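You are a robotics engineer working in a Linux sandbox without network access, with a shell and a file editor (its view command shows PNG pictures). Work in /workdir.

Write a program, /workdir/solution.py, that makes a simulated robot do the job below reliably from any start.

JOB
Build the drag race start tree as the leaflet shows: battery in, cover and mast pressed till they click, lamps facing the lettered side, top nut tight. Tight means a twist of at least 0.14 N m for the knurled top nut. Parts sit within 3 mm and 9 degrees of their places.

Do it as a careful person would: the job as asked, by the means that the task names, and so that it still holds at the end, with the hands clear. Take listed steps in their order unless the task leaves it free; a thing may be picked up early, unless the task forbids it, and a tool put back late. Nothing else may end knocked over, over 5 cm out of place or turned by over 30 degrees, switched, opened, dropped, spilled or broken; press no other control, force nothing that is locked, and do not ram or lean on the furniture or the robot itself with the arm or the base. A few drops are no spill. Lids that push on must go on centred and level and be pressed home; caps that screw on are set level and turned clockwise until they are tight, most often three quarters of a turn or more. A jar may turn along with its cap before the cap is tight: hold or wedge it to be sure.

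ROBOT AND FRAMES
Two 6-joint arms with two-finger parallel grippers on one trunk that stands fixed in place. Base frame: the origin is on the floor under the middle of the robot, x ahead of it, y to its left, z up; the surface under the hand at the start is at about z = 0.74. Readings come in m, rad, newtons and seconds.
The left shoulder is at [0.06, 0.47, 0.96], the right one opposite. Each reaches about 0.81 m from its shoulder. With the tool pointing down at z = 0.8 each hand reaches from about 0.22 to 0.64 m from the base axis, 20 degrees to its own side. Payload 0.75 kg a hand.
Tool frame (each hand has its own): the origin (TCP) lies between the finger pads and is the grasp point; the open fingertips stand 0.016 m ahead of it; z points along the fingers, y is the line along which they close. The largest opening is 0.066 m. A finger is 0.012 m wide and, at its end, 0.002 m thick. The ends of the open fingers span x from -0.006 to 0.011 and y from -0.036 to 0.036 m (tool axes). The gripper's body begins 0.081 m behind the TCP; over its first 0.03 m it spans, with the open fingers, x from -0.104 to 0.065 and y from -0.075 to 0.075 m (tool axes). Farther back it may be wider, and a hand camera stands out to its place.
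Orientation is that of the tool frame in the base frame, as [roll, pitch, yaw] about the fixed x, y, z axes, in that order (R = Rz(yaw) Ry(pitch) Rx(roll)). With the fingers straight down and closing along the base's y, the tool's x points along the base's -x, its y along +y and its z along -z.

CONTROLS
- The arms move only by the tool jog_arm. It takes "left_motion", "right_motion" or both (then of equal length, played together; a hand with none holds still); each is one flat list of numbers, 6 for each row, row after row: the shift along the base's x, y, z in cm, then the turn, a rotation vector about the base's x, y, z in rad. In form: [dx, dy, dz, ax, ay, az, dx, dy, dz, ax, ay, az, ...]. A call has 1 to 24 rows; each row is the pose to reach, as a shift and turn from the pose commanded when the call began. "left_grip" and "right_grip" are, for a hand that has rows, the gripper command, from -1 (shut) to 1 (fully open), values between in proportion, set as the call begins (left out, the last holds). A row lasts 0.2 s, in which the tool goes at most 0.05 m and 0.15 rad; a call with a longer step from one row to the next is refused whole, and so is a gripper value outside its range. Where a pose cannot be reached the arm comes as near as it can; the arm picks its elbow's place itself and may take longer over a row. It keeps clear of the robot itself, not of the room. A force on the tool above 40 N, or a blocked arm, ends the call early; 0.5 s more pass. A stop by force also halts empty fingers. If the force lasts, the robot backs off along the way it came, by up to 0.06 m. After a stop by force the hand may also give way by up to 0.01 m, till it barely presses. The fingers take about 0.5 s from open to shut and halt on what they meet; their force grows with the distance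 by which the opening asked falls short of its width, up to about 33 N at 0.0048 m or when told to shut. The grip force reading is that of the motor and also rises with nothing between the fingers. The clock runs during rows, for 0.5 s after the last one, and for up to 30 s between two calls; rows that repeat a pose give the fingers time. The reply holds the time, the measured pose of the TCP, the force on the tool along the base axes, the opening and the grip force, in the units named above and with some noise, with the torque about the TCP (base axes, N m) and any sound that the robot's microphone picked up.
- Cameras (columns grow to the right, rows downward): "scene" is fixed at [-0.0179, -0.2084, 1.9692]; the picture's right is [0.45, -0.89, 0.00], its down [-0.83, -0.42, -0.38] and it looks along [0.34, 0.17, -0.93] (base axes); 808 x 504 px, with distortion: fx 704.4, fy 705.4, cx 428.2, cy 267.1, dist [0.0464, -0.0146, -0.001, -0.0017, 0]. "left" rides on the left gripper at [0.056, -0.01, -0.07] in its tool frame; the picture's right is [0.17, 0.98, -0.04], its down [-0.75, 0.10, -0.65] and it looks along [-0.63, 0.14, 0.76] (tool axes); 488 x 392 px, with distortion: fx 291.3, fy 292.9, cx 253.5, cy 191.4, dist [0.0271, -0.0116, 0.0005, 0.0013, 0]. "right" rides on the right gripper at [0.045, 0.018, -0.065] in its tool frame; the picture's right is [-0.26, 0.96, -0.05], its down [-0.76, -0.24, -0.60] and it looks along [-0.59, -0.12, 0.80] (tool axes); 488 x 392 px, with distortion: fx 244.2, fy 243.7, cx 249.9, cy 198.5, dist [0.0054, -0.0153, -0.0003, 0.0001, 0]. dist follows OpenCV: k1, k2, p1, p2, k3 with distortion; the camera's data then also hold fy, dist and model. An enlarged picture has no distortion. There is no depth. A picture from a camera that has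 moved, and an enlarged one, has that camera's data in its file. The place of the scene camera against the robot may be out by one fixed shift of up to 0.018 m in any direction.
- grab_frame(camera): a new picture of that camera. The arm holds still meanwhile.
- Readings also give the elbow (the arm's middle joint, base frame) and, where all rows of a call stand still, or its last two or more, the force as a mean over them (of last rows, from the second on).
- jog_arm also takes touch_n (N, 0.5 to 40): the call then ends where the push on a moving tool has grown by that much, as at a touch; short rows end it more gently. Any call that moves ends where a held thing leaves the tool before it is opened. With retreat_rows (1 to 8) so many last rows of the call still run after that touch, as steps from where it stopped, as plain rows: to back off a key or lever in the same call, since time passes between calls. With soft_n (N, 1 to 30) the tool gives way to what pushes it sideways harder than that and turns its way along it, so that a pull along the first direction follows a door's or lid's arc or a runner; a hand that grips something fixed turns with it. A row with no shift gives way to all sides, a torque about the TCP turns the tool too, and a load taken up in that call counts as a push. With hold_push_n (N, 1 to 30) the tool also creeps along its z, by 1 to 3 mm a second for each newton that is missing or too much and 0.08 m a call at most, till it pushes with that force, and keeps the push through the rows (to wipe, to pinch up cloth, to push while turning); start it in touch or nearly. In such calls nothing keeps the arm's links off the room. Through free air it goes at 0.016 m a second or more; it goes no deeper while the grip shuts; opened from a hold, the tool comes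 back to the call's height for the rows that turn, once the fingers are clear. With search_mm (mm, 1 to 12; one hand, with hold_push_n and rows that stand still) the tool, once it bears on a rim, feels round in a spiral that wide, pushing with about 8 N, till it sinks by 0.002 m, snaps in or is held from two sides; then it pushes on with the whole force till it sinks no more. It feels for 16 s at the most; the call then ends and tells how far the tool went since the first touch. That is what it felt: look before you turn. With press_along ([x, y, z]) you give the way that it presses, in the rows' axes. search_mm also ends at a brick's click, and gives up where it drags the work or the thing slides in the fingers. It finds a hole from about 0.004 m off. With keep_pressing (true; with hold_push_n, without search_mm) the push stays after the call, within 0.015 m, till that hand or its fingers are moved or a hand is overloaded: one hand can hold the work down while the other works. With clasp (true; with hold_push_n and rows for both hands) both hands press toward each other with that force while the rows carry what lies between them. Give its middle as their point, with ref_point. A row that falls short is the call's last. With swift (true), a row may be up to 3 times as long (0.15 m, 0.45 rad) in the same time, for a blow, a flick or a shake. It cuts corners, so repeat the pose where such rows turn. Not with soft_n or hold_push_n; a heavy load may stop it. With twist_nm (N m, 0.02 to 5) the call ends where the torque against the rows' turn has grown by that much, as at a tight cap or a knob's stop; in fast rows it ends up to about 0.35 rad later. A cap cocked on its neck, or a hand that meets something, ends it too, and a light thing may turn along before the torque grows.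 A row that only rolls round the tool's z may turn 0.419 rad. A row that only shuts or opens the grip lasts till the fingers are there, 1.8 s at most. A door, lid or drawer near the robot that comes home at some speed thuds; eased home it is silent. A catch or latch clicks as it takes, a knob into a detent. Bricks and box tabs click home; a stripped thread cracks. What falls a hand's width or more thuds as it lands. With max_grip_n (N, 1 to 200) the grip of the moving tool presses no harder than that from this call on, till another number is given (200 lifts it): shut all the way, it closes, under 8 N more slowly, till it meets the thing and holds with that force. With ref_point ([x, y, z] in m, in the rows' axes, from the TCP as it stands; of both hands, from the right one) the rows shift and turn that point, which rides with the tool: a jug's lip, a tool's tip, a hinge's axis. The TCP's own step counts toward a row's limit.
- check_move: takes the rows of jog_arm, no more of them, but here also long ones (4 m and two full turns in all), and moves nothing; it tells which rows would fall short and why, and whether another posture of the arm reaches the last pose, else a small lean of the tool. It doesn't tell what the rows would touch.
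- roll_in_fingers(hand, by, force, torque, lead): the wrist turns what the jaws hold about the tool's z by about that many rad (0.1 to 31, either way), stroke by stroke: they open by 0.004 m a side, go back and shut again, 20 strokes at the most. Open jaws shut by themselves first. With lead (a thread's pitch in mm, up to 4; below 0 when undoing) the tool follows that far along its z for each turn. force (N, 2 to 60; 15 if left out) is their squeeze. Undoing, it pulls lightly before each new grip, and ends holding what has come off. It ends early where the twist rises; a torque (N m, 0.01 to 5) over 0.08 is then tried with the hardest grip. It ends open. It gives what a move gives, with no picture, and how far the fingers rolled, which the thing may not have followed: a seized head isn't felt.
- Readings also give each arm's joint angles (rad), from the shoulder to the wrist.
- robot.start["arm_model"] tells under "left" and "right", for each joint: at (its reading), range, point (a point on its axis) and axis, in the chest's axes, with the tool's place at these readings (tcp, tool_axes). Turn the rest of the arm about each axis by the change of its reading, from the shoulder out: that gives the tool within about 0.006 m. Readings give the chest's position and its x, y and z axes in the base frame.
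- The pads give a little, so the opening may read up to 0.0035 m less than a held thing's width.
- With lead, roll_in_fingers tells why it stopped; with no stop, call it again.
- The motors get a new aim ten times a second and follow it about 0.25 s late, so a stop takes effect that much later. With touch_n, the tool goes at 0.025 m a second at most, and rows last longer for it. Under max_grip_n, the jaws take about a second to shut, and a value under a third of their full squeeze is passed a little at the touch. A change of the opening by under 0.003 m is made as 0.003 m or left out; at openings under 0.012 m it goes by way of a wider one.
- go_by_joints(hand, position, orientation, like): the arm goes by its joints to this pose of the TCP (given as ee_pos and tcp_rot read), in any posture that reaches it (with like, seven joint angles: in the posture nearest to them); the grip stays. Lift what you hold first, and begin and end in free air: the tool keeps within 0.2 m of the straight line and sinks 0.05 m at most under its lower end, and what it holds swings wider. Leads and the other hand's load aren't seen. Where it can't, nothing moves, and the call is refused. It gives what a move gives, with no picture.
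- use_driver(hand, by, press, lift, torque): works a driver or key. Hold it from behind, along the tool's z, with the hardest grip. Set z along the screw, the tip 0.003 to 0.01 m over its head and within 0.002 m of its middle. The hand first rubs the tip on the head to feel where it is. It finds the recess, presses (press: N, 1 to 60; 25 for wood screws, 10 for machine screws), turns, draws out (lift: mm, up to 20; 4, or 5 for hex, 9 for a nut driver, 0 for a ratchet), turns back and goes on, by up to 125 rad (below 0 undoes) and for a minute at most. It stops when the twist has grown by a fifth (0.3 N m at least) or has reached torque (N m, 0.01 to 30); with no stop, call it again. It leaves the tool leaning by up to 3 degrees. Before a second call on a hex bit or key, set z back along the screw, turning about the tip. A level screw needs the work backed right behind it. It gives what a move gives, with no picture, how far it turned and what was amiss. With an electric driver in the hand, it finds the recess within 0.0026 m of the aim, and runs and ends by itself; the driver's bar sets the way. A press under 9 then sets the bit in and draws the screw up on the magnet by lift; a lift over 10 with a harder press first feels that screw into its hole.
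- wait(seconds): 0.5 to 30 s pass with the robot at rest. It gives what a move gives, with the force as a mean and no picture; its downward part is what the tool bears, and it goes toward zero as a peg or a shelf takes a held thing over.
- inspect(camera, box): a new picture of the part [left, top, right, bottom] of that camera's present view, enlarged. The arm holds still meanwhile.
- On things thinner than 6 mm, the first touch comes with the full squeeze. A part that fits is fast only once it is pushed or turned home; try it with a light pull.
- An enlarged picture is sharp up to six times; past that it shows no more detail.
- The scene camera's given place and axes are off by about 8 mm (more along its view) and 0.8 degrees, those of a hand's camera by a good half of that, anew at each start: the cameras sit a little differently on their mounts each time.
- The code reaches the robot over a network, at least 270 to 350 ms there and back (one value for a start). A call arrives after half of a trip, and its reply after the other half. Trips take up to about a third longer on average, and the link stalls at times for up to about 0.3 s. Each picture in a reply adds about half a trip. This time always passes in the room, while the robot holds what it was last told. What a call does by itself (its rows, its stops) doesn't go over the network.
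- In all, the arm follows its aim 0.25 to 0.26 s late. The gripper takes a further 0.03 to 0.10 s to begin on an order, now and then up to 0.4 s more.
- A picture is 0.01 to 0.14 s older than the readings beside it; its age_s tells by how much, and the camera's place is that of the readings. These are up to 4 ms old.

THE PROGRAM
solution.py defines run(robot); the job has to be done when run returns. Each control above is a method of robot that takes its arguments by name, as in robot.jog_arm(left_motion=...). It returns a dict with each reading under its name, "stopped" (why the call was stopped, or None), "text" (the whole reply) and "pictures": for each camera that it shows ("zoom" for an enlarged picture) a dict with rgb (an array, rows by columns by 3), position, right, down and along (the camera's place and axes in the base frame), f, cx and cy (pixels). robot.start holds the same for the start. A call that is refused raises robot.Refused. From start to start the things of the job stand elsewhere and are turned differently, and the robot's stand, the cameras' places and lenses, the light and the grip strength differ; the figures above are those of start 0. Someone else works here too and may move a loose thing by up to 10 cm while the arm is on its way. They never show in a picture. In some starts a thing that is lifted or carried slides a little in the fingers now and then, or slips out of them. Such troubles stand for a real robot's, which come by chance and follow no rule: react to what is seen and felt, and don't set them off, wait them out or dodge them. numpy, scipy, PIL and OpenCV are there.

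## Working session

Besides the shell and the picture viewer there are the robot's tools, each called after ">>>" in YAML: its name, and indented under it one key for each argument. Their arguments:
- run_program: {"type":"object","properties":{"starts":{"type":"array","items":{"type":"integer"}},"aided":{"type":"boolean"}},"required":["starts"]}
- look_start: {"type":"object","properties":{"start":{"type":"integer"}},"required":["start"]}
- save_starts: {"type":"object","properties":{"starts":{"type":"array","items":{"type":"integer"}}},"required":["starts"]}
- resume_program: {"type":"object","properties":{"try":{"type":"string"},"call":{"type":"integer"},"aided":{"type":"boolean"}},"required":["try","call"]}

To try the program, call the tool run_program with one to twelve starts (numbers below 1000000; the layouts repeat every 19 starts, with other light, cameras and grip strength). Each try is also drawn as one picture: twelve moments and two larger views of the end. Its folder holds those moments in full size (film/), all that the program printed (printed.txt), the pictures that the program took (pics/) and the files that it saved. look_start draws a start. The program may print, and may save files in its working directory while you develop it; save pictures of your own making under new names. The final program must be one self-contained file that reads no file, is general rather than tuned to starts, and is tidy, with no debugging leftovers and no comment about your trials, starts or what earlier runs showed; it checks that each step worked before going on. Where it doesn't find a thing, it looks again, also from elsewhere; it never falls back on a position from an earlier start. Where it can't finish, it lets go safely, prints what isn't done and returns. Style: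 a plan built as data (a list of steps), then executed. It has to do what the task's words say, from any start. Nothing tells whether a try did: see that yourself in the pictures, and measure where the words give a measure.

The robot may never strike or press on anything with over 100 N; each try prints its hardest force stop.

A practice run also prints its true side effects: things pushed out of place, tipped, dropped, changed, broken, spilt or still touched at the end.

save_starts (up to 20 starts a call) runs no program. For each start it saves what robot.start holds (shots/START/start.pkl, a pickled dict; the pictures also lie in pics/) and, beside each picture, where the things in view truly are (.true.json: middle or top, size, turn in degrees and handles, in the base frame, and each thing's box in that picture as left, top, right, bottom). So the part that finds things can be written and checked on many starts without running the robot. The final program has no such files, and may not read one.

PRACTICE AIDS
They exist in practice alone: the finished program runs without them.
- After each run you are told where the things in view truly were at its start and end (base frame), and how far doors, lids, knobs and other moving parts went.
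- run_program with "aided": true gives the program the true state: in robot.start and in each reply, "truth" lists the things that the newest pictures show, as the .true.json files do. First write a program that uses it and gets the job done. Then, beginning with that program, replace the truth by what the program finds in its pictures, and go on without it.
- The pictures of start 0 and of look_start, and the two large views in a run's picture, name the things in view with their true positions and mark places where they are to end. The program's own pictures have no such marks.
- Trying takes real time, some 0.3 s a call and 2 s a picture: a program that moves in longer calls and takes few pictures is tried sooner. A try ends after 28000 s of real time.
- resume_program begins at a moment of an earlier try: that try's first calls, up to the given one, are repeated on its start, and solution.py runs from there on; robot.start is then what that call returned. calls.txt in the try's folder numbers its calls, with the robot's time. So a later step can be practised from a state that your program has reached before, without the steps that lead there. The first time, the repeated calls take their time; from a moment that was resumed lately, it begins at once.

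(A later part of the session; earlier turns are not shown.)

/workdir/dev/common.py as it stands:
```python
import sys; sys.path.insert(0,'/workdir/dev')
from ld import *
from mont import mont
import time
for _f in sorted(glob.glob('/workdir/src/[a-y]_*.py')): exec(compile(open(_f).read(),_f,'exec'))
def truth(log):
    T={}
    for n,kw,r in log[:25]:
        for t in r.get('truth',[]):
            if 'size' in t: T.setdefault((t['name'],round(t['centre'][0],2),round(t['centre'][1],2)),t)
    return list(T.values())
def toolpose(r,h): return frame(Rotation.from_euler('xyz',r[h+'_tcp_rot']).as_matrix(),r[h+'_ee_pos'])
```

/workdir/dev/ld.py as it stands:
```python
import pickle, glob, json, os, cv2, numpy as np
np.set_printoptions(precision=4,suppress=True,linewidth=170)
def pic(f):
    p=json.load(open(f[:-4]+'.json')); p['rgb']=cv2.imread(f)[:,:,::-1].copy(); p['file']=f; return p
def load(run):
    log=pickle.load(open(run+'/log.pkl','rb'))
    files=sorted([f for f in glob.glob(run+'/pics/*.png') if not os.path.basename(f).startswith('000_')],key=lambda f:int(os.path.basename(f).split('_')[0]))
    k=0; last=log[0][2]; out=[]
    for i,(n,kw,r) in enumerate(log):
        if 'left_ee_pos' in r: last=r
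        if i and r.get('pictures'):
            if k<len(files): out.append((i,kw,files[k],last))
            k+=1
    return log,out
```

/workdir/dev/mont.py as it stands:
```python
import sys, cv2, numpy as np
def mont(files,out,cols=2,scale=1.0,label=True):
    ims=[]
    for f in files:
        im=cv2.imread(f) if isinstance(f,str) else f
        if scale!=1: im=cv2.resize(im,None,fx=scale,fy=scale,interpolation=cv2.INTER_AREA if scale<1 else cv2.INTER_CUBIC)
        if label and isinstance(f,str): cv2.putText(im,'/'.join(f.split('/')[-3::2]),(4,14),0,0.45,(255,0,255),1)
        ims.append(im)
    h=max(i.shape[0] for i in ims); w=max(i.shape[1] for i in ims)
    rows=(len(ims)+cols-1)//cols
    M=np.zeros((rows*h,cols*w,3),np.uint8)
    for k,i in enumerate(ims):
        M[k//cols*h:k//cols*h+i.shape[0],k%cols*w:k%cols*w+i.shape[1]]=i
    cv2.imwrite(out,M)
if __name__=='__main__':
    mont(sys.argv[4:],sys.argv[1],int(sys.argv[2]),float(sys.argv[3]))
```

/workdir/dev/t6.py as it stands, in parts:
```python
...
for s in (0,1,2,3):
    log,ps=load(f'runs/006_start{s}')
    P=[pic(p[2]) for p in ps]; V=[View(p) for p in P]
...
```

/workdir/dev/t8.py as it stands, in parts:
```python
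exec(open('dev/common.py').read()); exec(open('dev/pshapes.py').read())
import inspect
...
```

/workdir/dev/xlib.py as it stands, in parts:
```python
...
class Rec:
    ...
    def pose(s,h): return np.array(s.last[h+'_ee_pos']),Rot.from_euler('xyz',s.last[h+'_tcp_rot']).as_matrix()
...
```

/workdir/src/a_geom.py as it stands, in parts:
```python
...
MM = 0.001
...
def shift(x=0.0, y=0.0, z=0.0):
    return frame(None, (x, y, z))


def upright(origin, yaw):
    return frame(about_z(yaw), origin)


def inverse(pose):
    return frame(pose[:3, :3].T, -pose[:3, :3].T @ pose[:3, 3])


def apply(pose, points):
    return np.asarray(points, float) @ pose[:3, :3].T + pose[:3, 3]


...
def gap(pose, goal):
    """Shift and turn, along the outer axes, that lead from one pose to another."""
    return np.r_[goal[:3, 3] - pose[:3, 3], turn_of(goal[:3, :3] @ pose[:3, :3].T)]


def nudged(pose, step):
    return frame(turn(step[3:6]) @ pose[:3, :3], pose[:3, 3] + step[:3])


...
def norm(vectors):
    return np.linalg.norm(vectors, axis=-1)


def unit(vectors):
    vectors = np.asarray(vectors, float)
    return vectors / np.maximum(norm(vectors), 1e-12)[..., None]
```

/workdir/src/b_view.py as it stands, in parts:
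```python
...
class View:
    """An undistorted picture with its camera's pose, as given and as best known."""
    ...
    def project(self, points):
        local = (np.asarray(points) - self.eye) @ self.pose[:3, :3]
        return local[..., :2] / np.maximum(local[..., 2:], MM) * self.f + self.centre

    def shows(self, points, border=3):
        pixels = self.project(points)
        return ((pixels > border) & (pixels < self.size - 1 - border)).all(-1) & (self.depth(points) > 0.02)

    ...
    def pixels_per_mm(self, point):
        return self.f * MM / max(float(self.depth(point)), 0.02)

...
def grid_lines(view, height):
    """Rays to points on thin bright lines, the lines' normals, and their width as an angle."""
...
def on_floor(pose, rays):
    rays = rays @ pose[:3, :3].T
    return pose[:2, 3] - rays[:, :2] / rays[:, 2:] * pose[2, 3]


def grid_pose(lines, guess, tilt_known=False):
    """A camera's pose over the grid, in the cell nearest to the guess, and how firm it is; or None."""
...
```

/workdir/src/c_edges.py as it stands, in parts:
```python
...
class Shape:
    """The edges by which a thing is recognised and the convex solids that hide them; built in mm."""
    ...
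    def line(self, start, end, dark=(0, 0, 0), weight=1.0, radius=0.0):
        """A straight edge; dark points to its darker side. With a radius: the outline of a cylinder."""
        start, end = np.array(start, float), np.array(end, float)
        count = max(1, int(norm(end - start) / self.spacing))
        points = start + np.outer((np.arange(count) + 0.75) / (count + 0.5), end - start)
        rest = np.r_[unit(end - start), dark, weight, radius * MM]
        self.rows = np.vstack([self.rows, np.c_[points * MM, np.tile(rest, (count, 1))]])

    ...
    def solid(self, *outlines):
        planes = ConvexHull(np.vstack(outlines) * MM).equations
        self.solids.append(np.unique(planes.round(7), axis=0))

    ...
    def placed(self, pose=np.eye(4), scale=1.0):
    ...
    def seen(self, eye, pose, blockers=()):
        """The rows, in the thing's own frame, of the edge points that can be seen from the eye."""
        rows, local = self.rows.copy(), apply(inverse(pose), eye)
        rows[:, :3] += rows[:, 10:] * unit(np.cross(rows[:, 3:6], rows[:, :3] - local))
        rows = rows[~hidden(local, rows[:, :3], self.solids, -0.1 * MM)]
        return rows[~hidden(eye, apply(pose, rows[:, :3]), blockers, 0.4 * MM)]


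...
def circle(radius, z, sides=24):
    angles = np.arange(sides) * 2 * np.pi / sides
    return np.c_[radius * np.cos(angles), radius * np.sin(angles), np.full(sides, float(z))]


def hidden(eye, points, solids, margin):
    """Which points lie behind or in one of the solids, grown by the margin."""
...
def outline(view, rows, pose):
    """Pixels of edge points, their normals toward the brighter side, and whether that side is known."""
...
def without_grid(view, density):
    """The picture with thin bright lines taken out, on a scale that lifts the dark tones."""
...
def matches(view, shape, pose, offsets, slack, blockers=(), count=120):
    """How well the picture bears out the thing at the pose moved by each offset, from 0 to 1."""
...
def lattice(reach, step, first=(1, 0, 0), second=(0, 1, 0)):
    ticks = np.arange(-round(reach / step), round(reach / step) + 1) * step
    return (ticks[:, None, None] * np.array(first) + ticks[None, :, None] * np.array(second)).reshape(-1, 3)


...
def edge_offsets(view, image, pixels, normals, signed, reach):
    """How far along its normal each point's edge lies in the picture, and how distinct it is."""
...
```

View /workdir/start0/pics/000_scene.png

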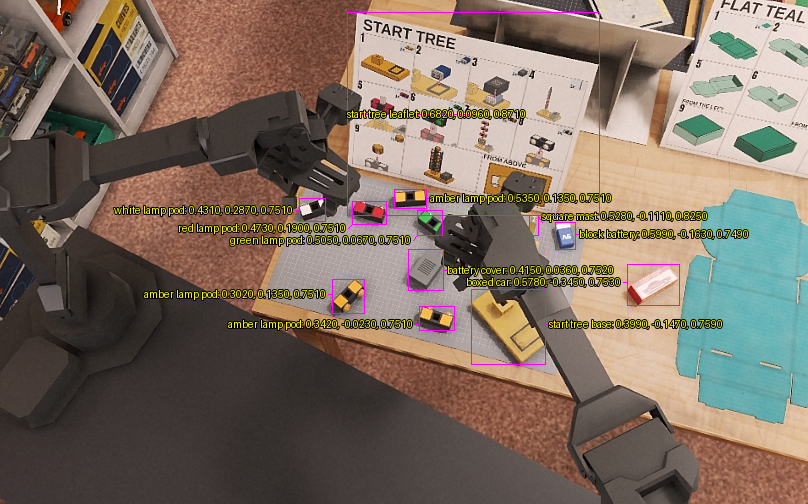

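View /workdir/tmp/a.png

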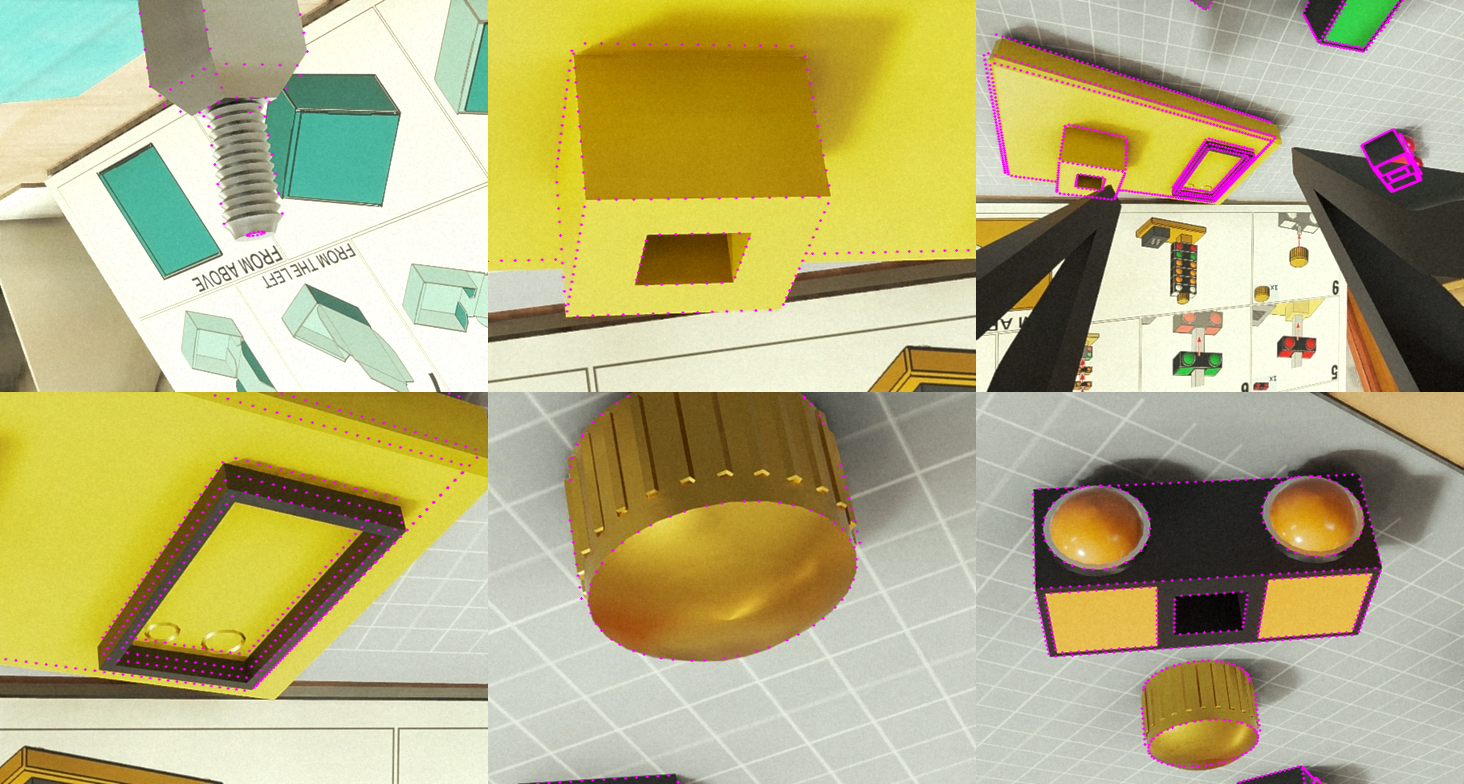

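```bash
cd /workdir && cat dev/x3.py dev/overview2.py; python3 - <<'E'
import json,glob
for s in (1,):
    for f in glob.glob(f'shots/{s}/pics/*scene*.true.json'):
        d=json.load(open(f))
        for t in (d if isinstance(d,list) else d.get('things',d)): print(t)
E
ls runs/003_start1/pics | head -40; ls runs/006_start1/pics | grep png | tr '\n' ' '
```

```text
def toolpose(r,h): return frame(Rotation.from_euler('xyz',r[h+'_tcp_rot']).as_matrix(),r[h+'_ee_pos'])
def run(robot):
    r=Rec(robot); s=robot.start
    chest=frame(None,s['chest position'])
    ch={h:Chain(s['arm_model'][h],chest) for h in ('left','right')}
    aim={}
    def goq(h,q,hold=0,**kw):
        q0=ch[h].joints(aim[h]); n=1
        while True:
            P=ch[h].tool(np.linspace(q0,q,n+1)); g=np.array([gap(a,b) for a,b in zip(P,P[1:])])
            if norm(g[:,:3]).max()<0.04 and norm(g[:,3:]).max()<0.14: break
            n+=1
        P=list(P[1:])+[P[-1]]*hold
        for k in range(0,len(P),20):
            rows=np.array([gap(aim[h],p) for p in P[k:k+20]])*[100,100,100,1,1,1]
            o=r.jog_arm(**{h+'_motion':rows.ravel().tolist()},**kw); aim[h]=P[k:k+20][-1]
        return ch[h].joints(toolpose(o,h))
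    ident=[]
    try:
        park={}
        for h,sg in (('left',1),('right',-1)):
            p=[0.3,sg*0.45,1.05]
            o=r.go_by_joints(hand=h,position=p,orientation=[np.pi,0,np.pi],like=s[h+'_joint angles']); aim[h]=frame(DOWN,p)
            park[h]=ch[h].joints(frame(about_z(sg*1.4)@DOWN,[0.1,sg*0.70,1.03]))
            goq(h,park[h])
        sc=r.grab_frame(camera='scene')['pictures']['scene']
        X=np.array([[x,y,0.76] for x in np.arange(0.18,0.67,0.02) for y in np.arange(-0.48,0.45,0.02)])
        d=(X-sc['position'])@np.column_stack([sc['right'],sc['down'],sc['along']]); uv=d[:,:2]/d[:,2:]*sc['f']+[sc['cx'],sc['cy']]
        uv=uv[(uv>0).all(1)&(uv<[808,504]).all(1)]
        z=np.median(d[:,2])/sc['f']/0.00045; size=np.array([808,504])/z
        lo,hi=uv.min(0),np.maximum(uv.max(0)-size,uv.min(0)); n=np.ceil((hi-lo)/(size*0.95)).astype(int)+1
        for y in np.linspace(lo[1],hi[1],n[1]):
            for x in np.linspace(lo[0],hi[0],n[0]):
                if ((uv>[x,y])&(uv<[x,y]+size)).all(1).sum()>3: r.inspect(camera='scene',box=[int(x),int(y),int(min(808,x+size[0])),int(min(504,y+size[1]))])
        tr=[t for t in r.log[-1][2]['truth']+s['truth'] if 'pod' in t['name'] or 'batt' in t['name']]
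        c=np.mean([t['centre'] for t in tr],0)
        for h,sg in (('left',1),('right',-1)):
            sh=ch[h].shoulder; d=c[:2]-sh[:2]; az=np.arctan2(d[1],d[0])
            for k,(rad,zz,tilt,yaw) in enumerate(((0.35,1.0,0.0,0),(0.5,1.0,0.3,0.0),(0.47,0.99,0,1.0))):
                T=frame(about_z(az)@turn([0,-tilt,0])@about_z(yaw)@DOWN,np.r_[sh[:2]+unit(d)*rad,zz]); q=ch[h].joints(T)
                goq(h,q-0.04); a=goq(h,q,hold=1); goq(h,q+0.04); b=goq(h,q,hold=1)
                ident.append((h,q,a,b))
                r.full(h)
                if k==1:
                    for g in (1,0.2,-0.5):
                        goq(h,q,**{h+'_grip':g}); p,R=r.pose(h); r.zoom(h,p+R@[0,0,0.01],0.085 if g==1 else 0.06)
                    goq(h,q,**{h+'_grip':1})
            goq(h,park[h])
    finally:
        r.save(); pickle.dump(ident,open('ident.pkl','wb'))
import pickle, json, numpy as np, cv2
for s in range(20):
    d=pickle.load(open(f'shots/{s}/start.pkl','rb'))
    print(s,[(c,p['f']) for c,p in d['pictures'].items()], d['pictures']['scene']['position'], d['left_ee_pos'], d['right_ee_pos'])
    T={}
    for c in ['scene','left','right']:
        for t in json.load(open(f'shots/{s}/pics/000_{c}.true.json'))['things']:
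            if 'size' in t: T[(t['name'],tuple(t['centre']))]=t
    o=[]
    for t in T.values():
        n=t['name'].replace('lamp pod','').replace('start tree ','')
        o.append(f"{n}({t['centre'][0]:.2f},{t['centre'][1]:.2f},{t['yaw']:.0f}"+(f" tilt{t['tilt']}" if t['tilt'] else '')+')')
    print('   ',' '.join(o))
    print('   ',{t['name'].split()[-1]:[round(x*1000) for x in t['size']] for t in T.values() if any(k in t['name'] for k in ['base','battery','pod','mast','nut'])}, [t['foot_top_z'] for t in T.values() if 'mast' in t['name']])
{'name': 'start tree base', 'centre': [0.464, -0.212, 0.768], 'size': [0.14, 0.08, 0.038], 'yaw': 68.0, 'tilt': 0, 'foot_top_z': [0.749, 0.787], 'box': [480, 240, 584, 347]}
{'name': 'block battery', 'centre': [0.264, -0.178, 0.758], 'size': [0.026, 0.048, 0.017], 'yaw': 173.0, 'tilt': 0, 'foot_top_z': [0.749, 0.766], 'box': [412, 375, 450, 413]}
{'name': 'red lamp pod', 'centre': [0.488, -0.027, 0.759], 'size': [0.058, 0.029, 0.021], 'yaw': -131.0, 'tilt': 0, 'foot_top_z': [0.749, 0.77], 'box': [420, 192, 447, 235]}
{'name': 'green lamp pod', 'centre': [0.364, -0.122, 0.759], 'size': [0.058, 0.029, 0.021], 'yaw': 171.0, 'tilt': 0, 'foot_top_z': [0.749, 0.77], 'box': [420, 291, 460, 335]}
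{'name': 'amber lamp pod', 'centre': [0.426, 0.048, 0.759], 'size': [0.058, 0.029, 0.021], 'yaw': -131.0, 'tilt': 0, 'foot_top_z': [0.749, 0.77], 'box': [355, 196, 382, 239]}
{'name': 'amber lamp pod', 'centre': [0.307, 0.054, 0.759], 'size': [0.058, 0.029, 0.021], 'yaw': -141.0, 'tilt': 0, 'foot_top_z': [0.749, 0.77], 'box': [304, 254, 326, 299]}
{'name': 'amber lamp pod', 'centre': [0.3, -0.055, 0.759], 'size': [0.058, 0.029, 0.021], 'yaw': -66.0, 'tilt': 0, 'foot_top_z': [0.749, 0.77], 'box': [350, 305, 395, 334]}
{'name': 'white lamp pod', 'centre': [0.353, -0.307, 0.759], 'size': [0.058, 0.029, 0.021], 'yaw': -1.0, 'tilt': 0, 'foot_top_z': [0.749, 0.77], 'box': [527, 368, 568, 417]}
{'name': 'battery cover', 'centre': [0.348, -0.202, 0.76], 'size': [0.039, 0.061, 0.023], 'yaw': -29.0, 'tilt': 0, 'foot_top_z': [0.749, 0.772], 'box': [457, 325, 505, 381]}
{'name': 'square mast', 'centre': [0.429, -0.354, 0.833], 'size': [0.012, 0.012, 0.158], 'yaw': -100.0, 'tilt': 0, 'foot_top_z': [0.754, 0.912], 'box': [606, 327, 645, 370]}
{'name': 'knurled top nut', 'centre': [0.364, -0.024, 0.759], 'size': [0.027, 0.027, 0.02], 'yaw': 11.0, 'tilt': 0, 'foot_top_z': [0.749, 0.769], 'box': [372, 265, 392, 287]}
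{'name': 'boxed car', 'centre': [0.328, -0.501, 0.762], 'size': [0.088, 0.037, 0.028], 'yaw': -68.0, 'tilt': 0, 'foot_top_z': [0.747, 0.776], 'box': [637, 475, 720, 517]}
{'name': 'start tree leaflet', 'centre': [0.636, -0.24, 0.88], 'size': [0.42, 0.193, 0.265], 'yaw': -99.0, 'tilt': 0, 'foot_top_z': [0.747, 1.013], 'box': [459, -9, 840, 356]}
{'name': 'flat teal box left side', 'centre': [0.346, -0.666, 0.749], 'moves': 'turns', 'axis': [0.99, -0.17, 0.0], 'pivot': [0.342, -0.688, 0.749], 'now': 0.0, 'shut_open': [90.0, 0.0]}
{'name': 'flat teal box left back ear', 'centre': [0.435, -0.682, 0.749], 'handles': [[0.451, -0.693, 0.749]], 'moves': 'turns', 'axis': [-0.17, -0.99, 0.0], 'pivot': [0.411, -0.677, 0.749], 'now': 0.0, 'shut_open': [90.0, 0.0], 'box': [828, 503, 840, 519]}
{'name': 'flat teal box left lid wing', 'centre': [0.521, -0.706, 0.749], 'handles': [[0.532, -0.697, 0.749]], 'moves': 'turns', 'axis': [0.99, -0.17, 0.0], 'pivot': [0.516, -0.722, 0.749], 'now': 0.0, 'shut_open': [90.0, 0.0]}
000_left.json
000_left.png
000_right.json
000_right.png
000_scene.json
000_scene.png
002_zoom.json
002_zoom.png
003_zoom.json
003_zoom.png
004_zoom.json
004_zoom.png
006_zoom.json
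006_zoom.png
007_zoom.json
007_zoom.png
008_zoom.json
008_zoom.png
009_zoom.json
009_zoom.png
010_zoom.json
010_zoom.png
011_zoom.json
011_zoom.png
012_zoom.json
012_zoom.png
013_zoom.json
013_zoom.png
014_zoom.json
014_zoom.png
015_zoom.json
015_zoom.png
017_zoom.json
017_zoom.png
018_zoom.json
018_zoom.png
019_zoom.json
019_zoom.png
000_left.png 000_right.png 000_scene.png 006_scene.png 007_zoom.png 008_zoom.png 009_zoom.png 010_zoom.png 011_zoom.png 012_zoom.png 013_zoom.png 014_zoom.png 015_zoom.png 016_zoom.png 018_zoom.png 019_zoom.png 027_zoom.png 033_zoom.png 035_zoom.png 037_zoom.png 040_zoom.png 047_zoom.png 057_zoom.png 064_zoom.png 066_zoom.png 068_zoom.png 071_zoom.png 078_zoom.png 
```

```bash
cd /workdir && sed -i 's/def base_shape(.*/def base_shape(L=70.,W=40.,H=17.5,ch=2.5,sx=-27.5,sw=14.,sh=37.5,hole=6.2,bx=43.5,bw=16.4,bl=27.5,iw=13.8,il=24.8,bh=21.5):/; s/def nut_shape(.*/def nut_shape(r=13.2,H=17.,rk=13.6):/; s/rt=2.3/rt=2.0/' dev/pshapes.py && python3 dev/t8.py 2>&1 | tail -6
cat > dev/lay.py <<'E'
import json, numpy as np
def layout(s):
    T={}
    for c in ['scene','left','right']:
        for t in json.load(open(f'/workdir/shots/{s}/pics/000_{c}.true.json'))['things']:
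            if 'size' in t: T[(t['name'],tuple(t['centre']))]=t
    return list(T.values())
if __name__=='__main__':
  for s in range(19):
    o=[]
    for t in layout(s):
        n=t['name'].split()[-1]
        if n not in 'base pod battery cover mast nut'.split(): continue
        if n=='pod': n=t['name'][0].upper()
        c=np.array(t['centre'][:2]); y=np.radians(t['yaw'])
        f=lambda c:'%d/%d'%tuple(round(100*np.hypot(c[0]-.06,c[1]-k*.47)) for k in (1,-1))
        if n=='base': u=np.array([np.cos(y),np.sin(y)]); o+=['sock '+f(c-.0275*u),'bay '+f(c+.0435*u)]
        else: o.append(n[:3]+' '+f(c))
    print(s,' | '.join(o))
E
python3 dev/lay.py
```

```text
base {'L': 71.18, 'W': 40.12, 'H': 17.68, 'ch': 2.01, 'sx': -28.97, 'sw': 14.07, 'sh': 37.83, 'hole': 6.17, 'bx': 41.09, 'bw': 16.3, 'bl': 27.3, 'iw': 13.9, 'il': 24.92, 'bh': 22.55}
pod {'L': 29.08, 'W': 11.04, 'H': 20.88, 'qx': 18.54, 'qa': 9.16, 'qb': 9.65, 'qh': 20.99, 'hole': 6.3, 'lx': 18.49, 'lr': 9.0, 'lz': 10.44, 'ly': 2.05}
cover {'W': 19.69, 'L': 30.66, 'H': 22.9, 'vw': 12.13, 'vl': 0.7, 'p': 4.0, 'vh': 23.19}
battery {'W': 13.28, 'back': 24.08, 'front': -21.77, 'H': 17.4, 'ch': 1.75, 'band': -10.62}
nut {'r': 13.55, 'H': 15.81, 'rk': 14.17}
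mast {'w': 5.99, 'H': 148.31, 'tw': 3.16, 'th': 150.89, 'r': 2.91, 'top': 163.58, 'bw': 22.03, 'bh': 27.91, 'rt': 0.88}
0 sock 69/49 | bay 73/43 | bat 83/62 | R 50/78 | G 60/70 | A 41/65 | A 57/53 | A 58/77 | W 41/84 | cov 56/62 | mas 75/59 | nut 68/64
1 sock 81/46 | bay 77/52 | bat 68/36 | R 66/62 | G 67/46 | A 56/63 | A 48/58 | A 58/48 | W 83/34 | cov 73/39 | mas 90/39 | nut 58/54
2 sock 64/66 | bay 68/59 | bat 49/74 | R 58/72 | G 48/80 | A 51/59 | A 58/50 | A 73/32 | W 54/67 | cov 58/59 | mas 75/48 | nut 42/71
3 sock 64/63 | bay 71/59 | bat 56/72 | R 56/53 | G 48/60 | A 52/79 | A 47/70 | A 54/65 | W 75/42 | cov 64/49 | mas 83/53 | nut 57/59
4 sock 49/81 | bay 54/76 | bat 55/54 | R 60/57 | G 32/75 | A 56/63 | A 42/87 | A 47/63 | W 63/69 | cov 70/46 | mas 69/56 | nut 64/62
5 sock 69/46 | bay 73/51 | bat 52/67 | R 53/57 | G 63/65 | A 67/38 | A 57/61 | A 85/24 | W 60/74 | cov 77/38 | mas 84/46 | nut 89/51
6 sock 80/39 | bay 78/46 | bat 62/62 | R 67/47 | G 72/59 | A 56/51 | A 66/67 | A 66/41 | W 73/32 | cov 85/30 | mas 91/38 | nut 89/26
7 sock 85/43 | bay 80/49 | bat 64/66 | R 81/27 | G 89/21 | A 75/28 | A 78/61 | A 63/51 | W 72/40 | cov 57/59 | mas 90/34 | nut 73/64
8 sock 62/65 | bay 67/59 | bat 70/47 | R 53/62 | G 39/77 | A 79/55 | A 49/78 | A 59/53 | W 56/73 | cov 64/78 | mas 79/48 | nut 45/69
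9 sock 50/88 | bay 57/89 | bat 55/75 | R 72/49 | G 41/84 | A 56/66 | A 53/63 | A 37/89 | W 43/66 | cov 66/62 | mas 70/59 | nut 62/70
10 sock 63/62 | bay 67/68 | bat 48/77 | R 57/78 | G 78/62 | A 47/64 | A 73/45 | A 42/73 | W 71/54 | cov 64/50 | mas 84/56 | nut 85/41
11 sock 66/66 | bay 71/61 | bat 46/66 | R 56/74 | G 85/42 | A 42/64 | A 59/52 | A 53/62 | W 46/74 | cov 75/49 | mas 81/54 | nut 74/37
12 sock 86/26 | bay 90/32 | bat 64/44 | R 59/55 | G 82/53 | A 76/33 | A 80/42 | A 69/59 | W 48/65 | cov 66/50 | mas 89/40 | nut 55/65
13 sock 65/59 | bay 69/52 | bat 57/55 | R 74/31 | G 54/73 | A 63/41 | A 89/39 | A 77/37 | W 49/54 | cov 79/49 | mas 82/43 | nut 53/63
14 sock 68/55 | bay 74/50 | bat 64/43 | R 54/67 | G 49/78 | A 46/65 | A 60/77 | A 61/64 | W 85/43 | cov 58/55 | mas 79/45 | nut 79/33
15 sock 67/68 | bay 71/62 | bat 69/53 | R 51/57 | G 48/73 | A 50/84 | A 52/64 | A 75/50 | W 41/79 | cov 84/48 | mas 79/58 | nut 78/40
16 sock 74/43 | bay 78/48 | bat 59/48 | R 76/30 | G 41/66 | A 49/56 | A 92/38 | A 62/52 | W 66/56 | cov 54/60 | mas 83/41 | nut 79/36
17 sock 60/66 | bay 62/60 | bat 51/64 | R 42/71 | G 70/36 | A 56/50 | A 69/48 | A 55/79 | W 65/53 | cov 84/40 | mas 77/45 | nut 66/42
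18 sock 61/60 | bay 66/65 | bat 45/72 | R 65/50 | G 53/71 | A 48/87 | A 75/36 | A 60/71 | W 37/78 | cov 49/61 | mas 73/55 | nut 43/67
```

View /workdir/tmp/a.png

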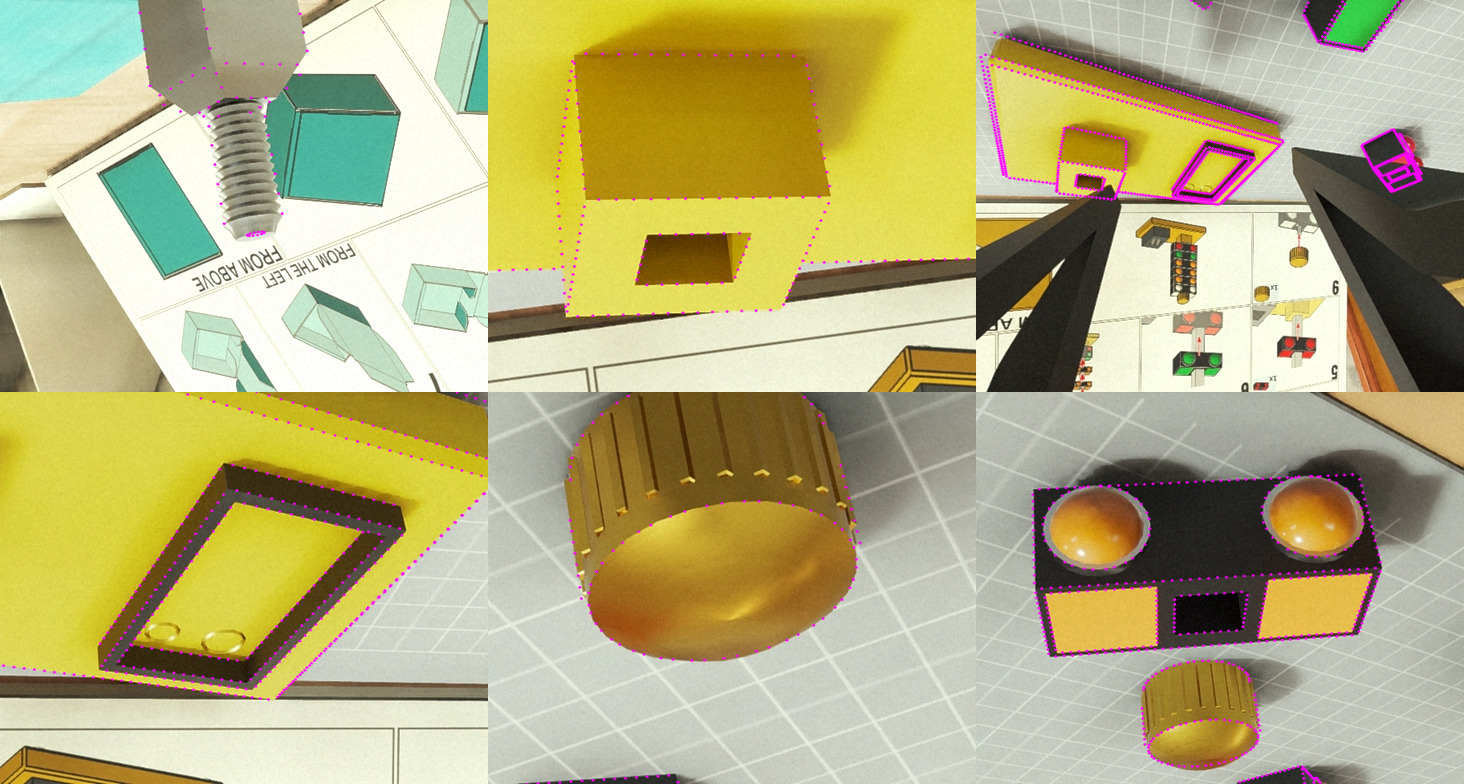

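```bash
cd /workdir
python3 dev/mont.py tmp/a.png 4 0.8 runs/006_start1/pics/{033,035,037,040,064,066,068,071}_zoom.png
```

```text
(no output)
```

View /workdir/tmp/a.png

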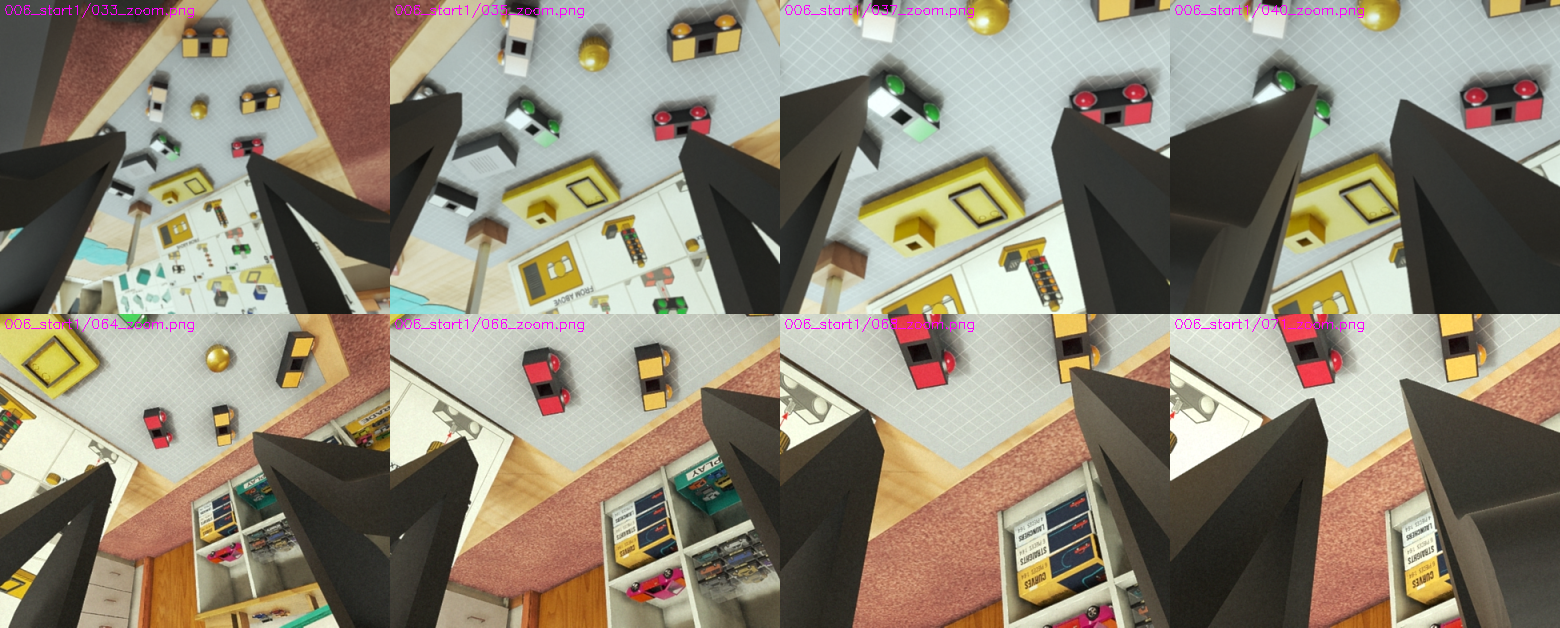

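```bash
cd /workdir && cat > dev/t9.py <<'E'
exec(open('dev/common.py').read())
from scipy.optimize import least_squares
# finger corners (mm): per side: tip far-inner, tip near-inner, tip near-outer, root far-inner, root near-inner, root near-outer
P0=np.array([[-5,0,16],[5,0,16],[5,1.5,16],[-12.5,1.5,-15],[12.5,1.5,-15],[12.5,15,-15]],float)
def finger(P,side,w):
    s=Shape(); P=P*[1,side,1]+[0,side*w/2,0]
    far=lambda i,j,k:P[k]+P[i]-P[j]
    s.solid(P,[far(0,1,2)],[far(3,4,5)])
    c=P.mean(0)
    for i,j,n in ((0,1,8),(0,3,14),(1,4,14),(2,5,14)):
        s.spacing=norm(P[i]-P[j])/(n+.5)
        s.line(P[i],P[j],unit(c-(P[i]+P[j])/2))
    return s
def hand(P,w): return finger(P[0],1,w)+finger(P[1],-1,w)
cams=[]
for s in range(12):
    log,ps=load(f'runs/006_start{s}')
    for h in ('left','right'):
        vs=[]
        for p in ps:
            if p[1]['camera']==h and p[1]['box']!=[0,0,488,392]:
                v=View(pic(p[2])); v.w=p[3][h+'_width']*1000; v.given=inverse(toolpose(p[3],h))@v.given; v.pose=v.given.copy(); v.name=(s,h); vs.append(v)
        cams.append([vs,np.eye(4)])
P=np.array([P0,P0])
def silh(sh,v,O):
    sh2=sh.placed(); sh2.rows[:,9]=np.arange(len(sh.rows))
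    rows=sh2.seen(v.eye,O); loc=apply(inverse(O),v.eye)
    far=loc+(rows[:,:3]-loc)*1.5
    rows=rows[~hidden(loc,far,sh.solids,-0.15*MM)]
    return rows[v.shows(apply(O,rows[:,:3]),5)]
for c in cams:
    v=c[0][0]; A=v.pose[:3,:3]
    off=np.vstack([lattice(0.009,0.0007,A[:,0],A[:,1])+A[:,2]*d for d in np.arange(-0.012,0.0121,0.002)])
    sc=0
    for v in c[0]:
        sh=hand(P,v.w); r=silh(sh,v,np.eye(4)); r[:,9]=1; sh.rows=r
        sc=sc+matches(v,sh,np.eye(4),off,0.8)
    c[1]=shift(*off[sc.argmax()])
for reach in (2,1.5,1.5,1,1,.7,.5,.4,.3,.3,.3):
    N=36+6*len(cams); H=np.zeros((N,N)); b=np.zeros(N); H[:36,:36]=np.eye(36)*0.3; b[:36]=0.3*(np.array([P0,P0])-P).ravel()
    for k in (11,14,17,29,32,35): H[k,k]=1e6
    res=[]
    sh0=hand(P,40); D=[(hand(P+1e-4*e.reshape(2,6,3),40).rows[:,:3]-sh0.rows[:,:3])/1e-4 for e in np.eye(36)]
    for j,(vs,O) in enumerate(cams):
        c=36+6*j; pr=np.array([1/3**2]*3+[1/0.006**2*1e-6]*3); H[c:c+6,c:c+6]+=np.diag(pr); b[c:c+6]+=pr*gap(O,np.eye(4))*1e3
        for v in vs:
            rows=silh(hand(P,v.w),v,O)
            if len(rows)<3: continue
            idx=rows[:,9].astype(int); pts=apply(O,rows[:,:3]); den=v.pixels_per_mm(pts.mean(0))
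            px,nn,sg=outline(v,rows,O); span=max(1.5,reach*den); miss,dis=edge_offsets(v,without_grid(v,1),px,nn,sg,span)
            J=np.zeros((len(rows),N)); dd=lambda m:((v.project(pts+1e-3*m)-px)*nn).sum(1)/1e-3
            for i,d in enumerate(D): J[:,i]=dd(d[idx]@O[:3,:3].T)
            for i,e in enumerate(np.eye(3)): J[:,c+i]=dd(e*MM); J[:,c+3+i]=dd(np.cross(e,pts-O[:3,3])*1e-3)
            w=dis/(1+(miss/(0.5*span))**2)**2; H+=J.T*w@J; b+=J.T@(w*miss); res+=list(miss[dis>.5]/den)
    st=np.linalg.solve(H,b); P=P+st[:36].reshape(2,6,3)
    for j,c in enumerate(cams): c[1]=nudged(c[1],st[36+6*j:42+6*j]*1e-3)
    print(reach,np.median(np.abs(res)),np.percentile(np.abs(res),90))
print(P.round(2))
for vs,O in cams: print(vs[0].name,(vs[0].given[:3,3]*1000).round(0),(gap(np.eye(4),O)*1000).round(1),[round(v.w,1) for v in vs])
ims=[]
for vs,O in cams[2:6]:
    for v in vs:
        im=v.rgb[:,:,::-1].copy()
        for p in v.project(apply(O,silh(hand(P,v.w),v,O)[:,:3])): cv2.circle(im,tuple(np.round(p*16).astype(int).tolist()),28,(255,0,255),-1,cv2.LINE_AA,4)
        ims.append(cv2.resize(im,None,fx=.7,fy=.7,interpolation=cv2.INTER_AREA))
mont(ims,'tmp/a.png',4)
E
time python3 dev/t9.py
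```

```text
2 0.2901163804930887 0.7094710639097951
1.5 0.09779293542498399 0.33404629882038234
1.5 0.07392285660760126 0.2635550069653852
1 0.0630631299107399 0.22004250715290088
1 0.05915908475658539 0.21228376437638252
0.7 0.05758284728194413 0.19971334968020446
0.5 0.05381180125665906 0.18861921791305217
0.4 0.050183759474068085 0.18174865105206947
0.3 0.04723569449670207 0.17716482449543652
0.3 0.04533465534022994 0.18640386606243362
0.3 0.0449760570217057 0.193169479969935
[[[ -1.97   0.09  14.23]
  [  6.83   0.23  14.63]
  [  7.36   1.08  16.29]
  [-12.54   3.07 -15.  ]
  [ 12.07   2.92 -15.  ]
  [ 13.7   14.88 -15.  ]]

 [[ -2.02  -0.32  14.26]
  [  6.75  -0.27  14.36]
  [  7.7    0.48  16.09]
  [-12.57   2.64 -15.  ]
  [ 19.95   3.59 -15.  ]
  [ 13.97  14.33 -15.  ]]]
(0, 'left') [ 57.  -9. -69.] [ 1.8 -4.8  2.5  3.7 -6.7  2.8] [65.9, 40.0, 16.9]
(0, 'right') [ 47.  18. -65.] [  9.5   0.4 -10.5   1.1  -0.6   8.1] [65.9, 40.0, 16.9]
(1, 'left') [ 49. -14. -66.] [ 0.4 -2.3  6.1 -0.4  0.  15.7] [66.0, 40.0, 16.9]
(1, 'right') [ 54.  14. -70.] [  5.5   0.1   4.8  -7.7   2.8 -22.1] [66.0, 40.0, 16.9]
(2, 'left') [ 51.  -8. -67.] [ 3.4 -0.3 -6.7  1.1  8.4 -1.1] [66.0, 40.0, 17.0]
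(2, 'right') [ 50.   9. -65.] [ 3.3 -3.9  2.9 -0.6  6.3 -6.5] [66.0, 40.0, 17.0]
(3, 'left') [ 51. -11. -70.] [-3.  -0.7 -2.2 -0.4 -0.4 -6.5] [65.9, 40.0, 17.0]
(3, 'right') [ 55.   9. -68.] [ 4.1 -2.8 -1.   1.4 -0.5  1.8] [65.9, 40.0, 17.0]
(4, 'left') [ 50. -14. -68.] [ 1.7  2.6 -5.7  0.4 -5.7 -5.7] [66.0, 40.0, 17.0]
(4, 'right') [ 53.  14. -70.] [ 4.3  5.3 -5.1 -1.5 -5.9 -4. ] [66.0, 40.0, 17.0]
(5, 'left') [ 51. -18. -67.] [ 7.5 -1.1 -4.2 -0.3 -3.8 -1. ] [65.9, 40.0, 16.9]
(5, 'right') [ 46.  17. -67.] [ 6.3  1.6 -4.8 -2.9  3.1 -8.1] [65.9, 40.0, 16.9]
(6, 'left') [ 56.  -8. -64.] [-4.5  5.2 11.8 13.6  0.7  5.4] [66.1, 40.0, 17.1]
(6, 'right') [ 52.  14. -68.] [ 1.9  1.7  6.6 -8.5  5.3  6.7] [66.1, 40.0, 17.1]
(7, 'left') [ 54. -12. -68.] [-8.1 -1.   5.2 -2.8 -0.3  3.7] [66.1, 40.0, 17.1]
(7, 'right') [ 57.  13. -67.] [ 5.5 -2.  -2.7 -2.1 -4.4 -2.5] [66.1, 40.0, 17.1]
(8, 'left') [ 48. -14. -66.] [-0.3  4.   6.5  0.2  1.6 -0.3] [66.1, 39.9, 17.1]
(8, 'right') [ 55.  17. -66.] [ 0.8 -4.   0.5 -2.2 -1.2  1.2] [66.1, 39.9, 17.1]
(9, 'left') [ 51.  -7. -68.] [ 7.7 -6.7 -6.5  1.3 -0.5 -6.4] [66.0, 40.0, 16.9]
(9, 'right') [ 55.  18. -66.] [ 9.1  4.1  1.  -2.7  0.4 -0.9] [66.0, 40.0, 16.9]
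(10, 'left') [ 51. -14. -68.] [ 0.6  4.6 -2.7 11.1  1.9  0.1] [66.0, 39.9, 17.2]
(10, 'right') [ 57.  18. -70.] [ 3.   0.7  5.1 -4.1  3.2 -2.9] [66.0, 39.9, 17.2]
(11, 'left') [ 52. -18. -65.] [ 5.1  2.5 -6.  -8.  -3.4 -1.5] [66.0, 40.0, 16.9]
(11, 'right') [ 51.  13. -69.] [ 0.   1.5 -0.1 -7.6 -0.3 -5.9] [66.0, 40.0, 16.9]
real	0m8.533s
user	0m10.288s
sys	0m0.677s
```

View /workdir/tmp/a.png

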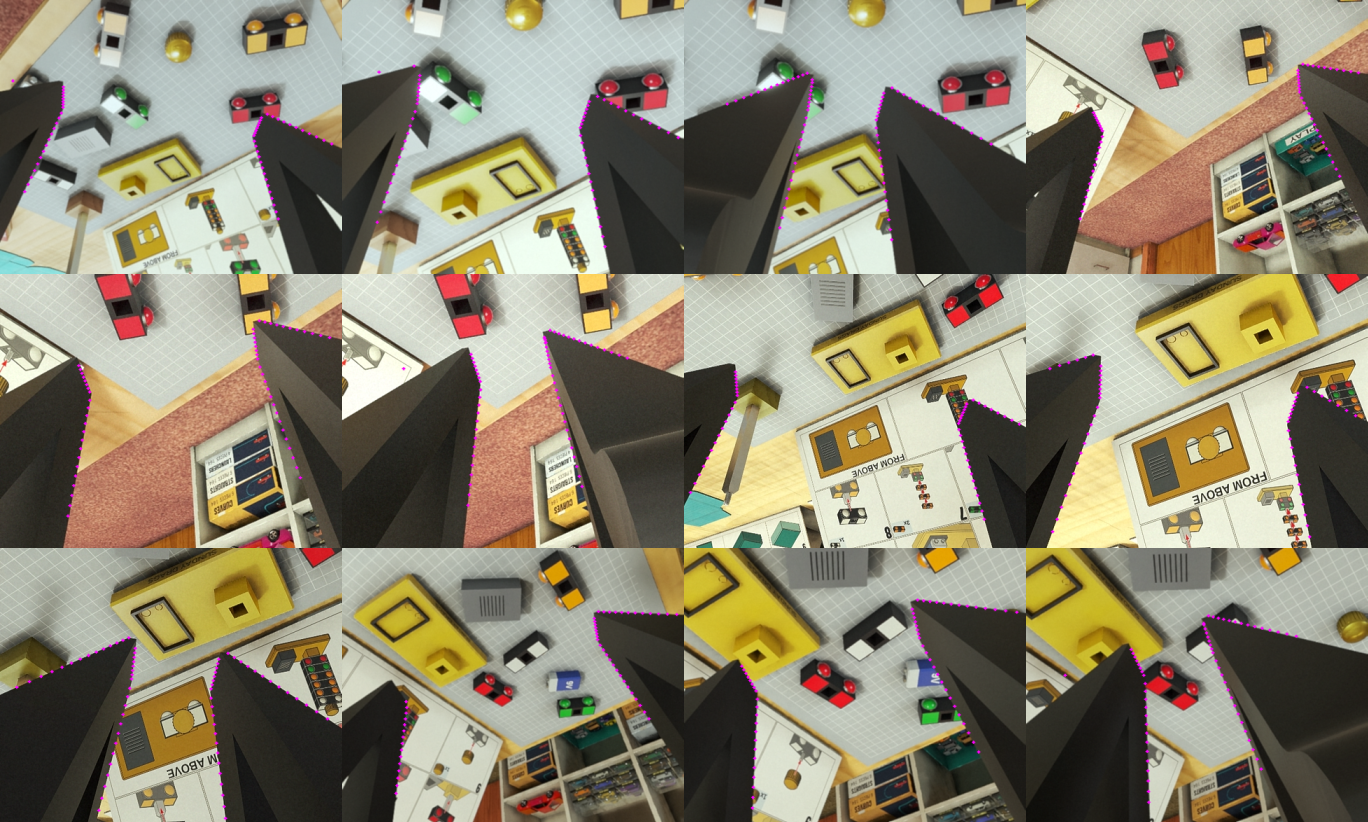

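```bash
cd /workdir && cat >> src/b_view.py <<'E'


def grid_heading(lines, pose):
    """The direction, within a quarter turn, in which the grid's lines run as seen from this pose."""
    rays, normals, _ = lines
    run = on_floor(pose, rays + np.c_[normals[:, ::-1] * (1e-4, -1e-4), 0 * rays[:, 0]]) - on_floor(pose, rays)
    angles = 4 * np.arctan2(run[:, 1], run[:, 0])
    tried = np.linspace(-np.pi, np.pi, 180)
    return tried[np.argmax([np.exp(12 * np.cos(angles - angle)).sum() for angle in tried])] / 4


def overhead(views, low, high, density):
    """Views from one place merged into one that looks straight down on a rectangle of the table."""
    eye, scale = views[0].eye, density / MM
    size = np.round((np.array(high) - low) * scale).astype(int)
    merged = View({"rgb": np.zeros((*size, 3)), "f": eye[2] * scale, "position": eye,
                   "cx": (high[1] - eye[1]) * scale + 0.5, "cy": (high[0] - eye[0]) * scale + 0.5,
                   "right": (0, -1, 0), "down": (-1, 0, 0), "along": (0, 0, -1)})
    for view in views:
        corners = (view.size * [[0.3, 0.3], [0.7, 0.3], [0.7, 0.7], [0.3, 0.7]]).astype(np.float32)
        there = merged.project(view.eye + view.rays(corners) @ view.pose[:3, :3].T).astype(np.float32)
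        warp = cv2.getPerspectiveTransform(corners, there)
        inner = np.pad(np.ones(view.size[::-1] - 4, np.uint8), 2)
        inside = cv2.warpPerspective(inner, warp, size[::-1], flags=cv2.INTER_NEAREST) > 0
        merged.rgb[inside] = cv2.warpPerspective(view.rgb, warp, size[::-1])[inside]
    return merged
E
cat > dev/t10.py <<'E'
exec(open('dev/common.py').read())
from lay import layout
ims=[]; out={}
for s in range(12):
    t0=time.time()
    log,ps=load(f'runs/006_start{s}')
    SV=[View(pic(p[2])) for p in ps if p[1]['camera']=='scene' and 'box' in p[1]]
    L=[np.concatenate(x) for x in zip(*[grid_lines(v,0.74) for v in SV])]
    g=shift(z=-0.74)@SV[0].given; yaw=grid_heading(L,g); W=inverse(upright([0,0,0.74],yaw))
    r=grid_pose(L,W@SV[0].given)
    lf=[t for t in layout(s) if 'start tree leaflet'==t['name']][0]
    print(s,len(SV),len(L[0]),round(np.degrees(yaw),1),lf['yaw']+90,None if r is None else gap(W@SV[0].given,r[0]),lf['size'],round(time.time()-t0,1))
    for v in SV: v.pose=r[0]
    m=overhead(SV,(0.05,-0.6),(0.8,0.65),2); out[s]=(r[0],W)
    im=m.rgb[:,:,::-1].copy(); c=apply(r[0]@inverse(SV[0].given),lf['centre']); c[2]=0
    cv2.circle(im,tuple(m.project(c).astype(int).tolist()),12,(255,0,255),-1)
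    ims.append(cv2.resize(im,None,fx=.21,fy=.21,interpolation=cv2.INTER_AREA))
pickle.dump(out,open('tmp/scenes.pkl','wb'))
mont(ims,'tmp/a.png',3)
E
python3 dev/t10.py
```

```text
0 11 279673 14.3 12.0 [ 0.0016 -0.0007 -0.006   0.0094 -0.01    0.0511] [0.42, 0.193, 0.265] 1.2
1 12 206833 -8.8 -9.0 [-0.0039  0.0008 -0.0074  0.0104 -0.0062  0.009 ] [0.42, 0.193, 0.265] 1.0
2 11 186339 -9.3 -11.0 [-0.     -0.0011 -0.0214 -0.0042 -0.0065  0.0202] [0.42, 0.193, 0.265] 0.9
3 9 218985 1.3 3.0 [-0.003  -0.0042  0.0106  0.0108 -0.0047 -0.03  ] [0.42, 0.193, 0.265] 0.9
4 12 229351 2.3 0.0 [-0.0029 -0.003  -0.0036  0.005  -0.0064  0.0323] [0.42, 0.193, 0.265] 1.0Traceback (most recent call last):
  File "/workdir/dev/t10.py", line 11, in <module>
    lf=[t for t in layout(s) if 'start tree leaflet'==t['name']][0]
       ~~~~~~~~~~~~~~~~~~~~~~~~~~~~~~~~~~~~~~~~~~~~~~~~~~~~~~~~~^^^
IndexError: list index out of range
```

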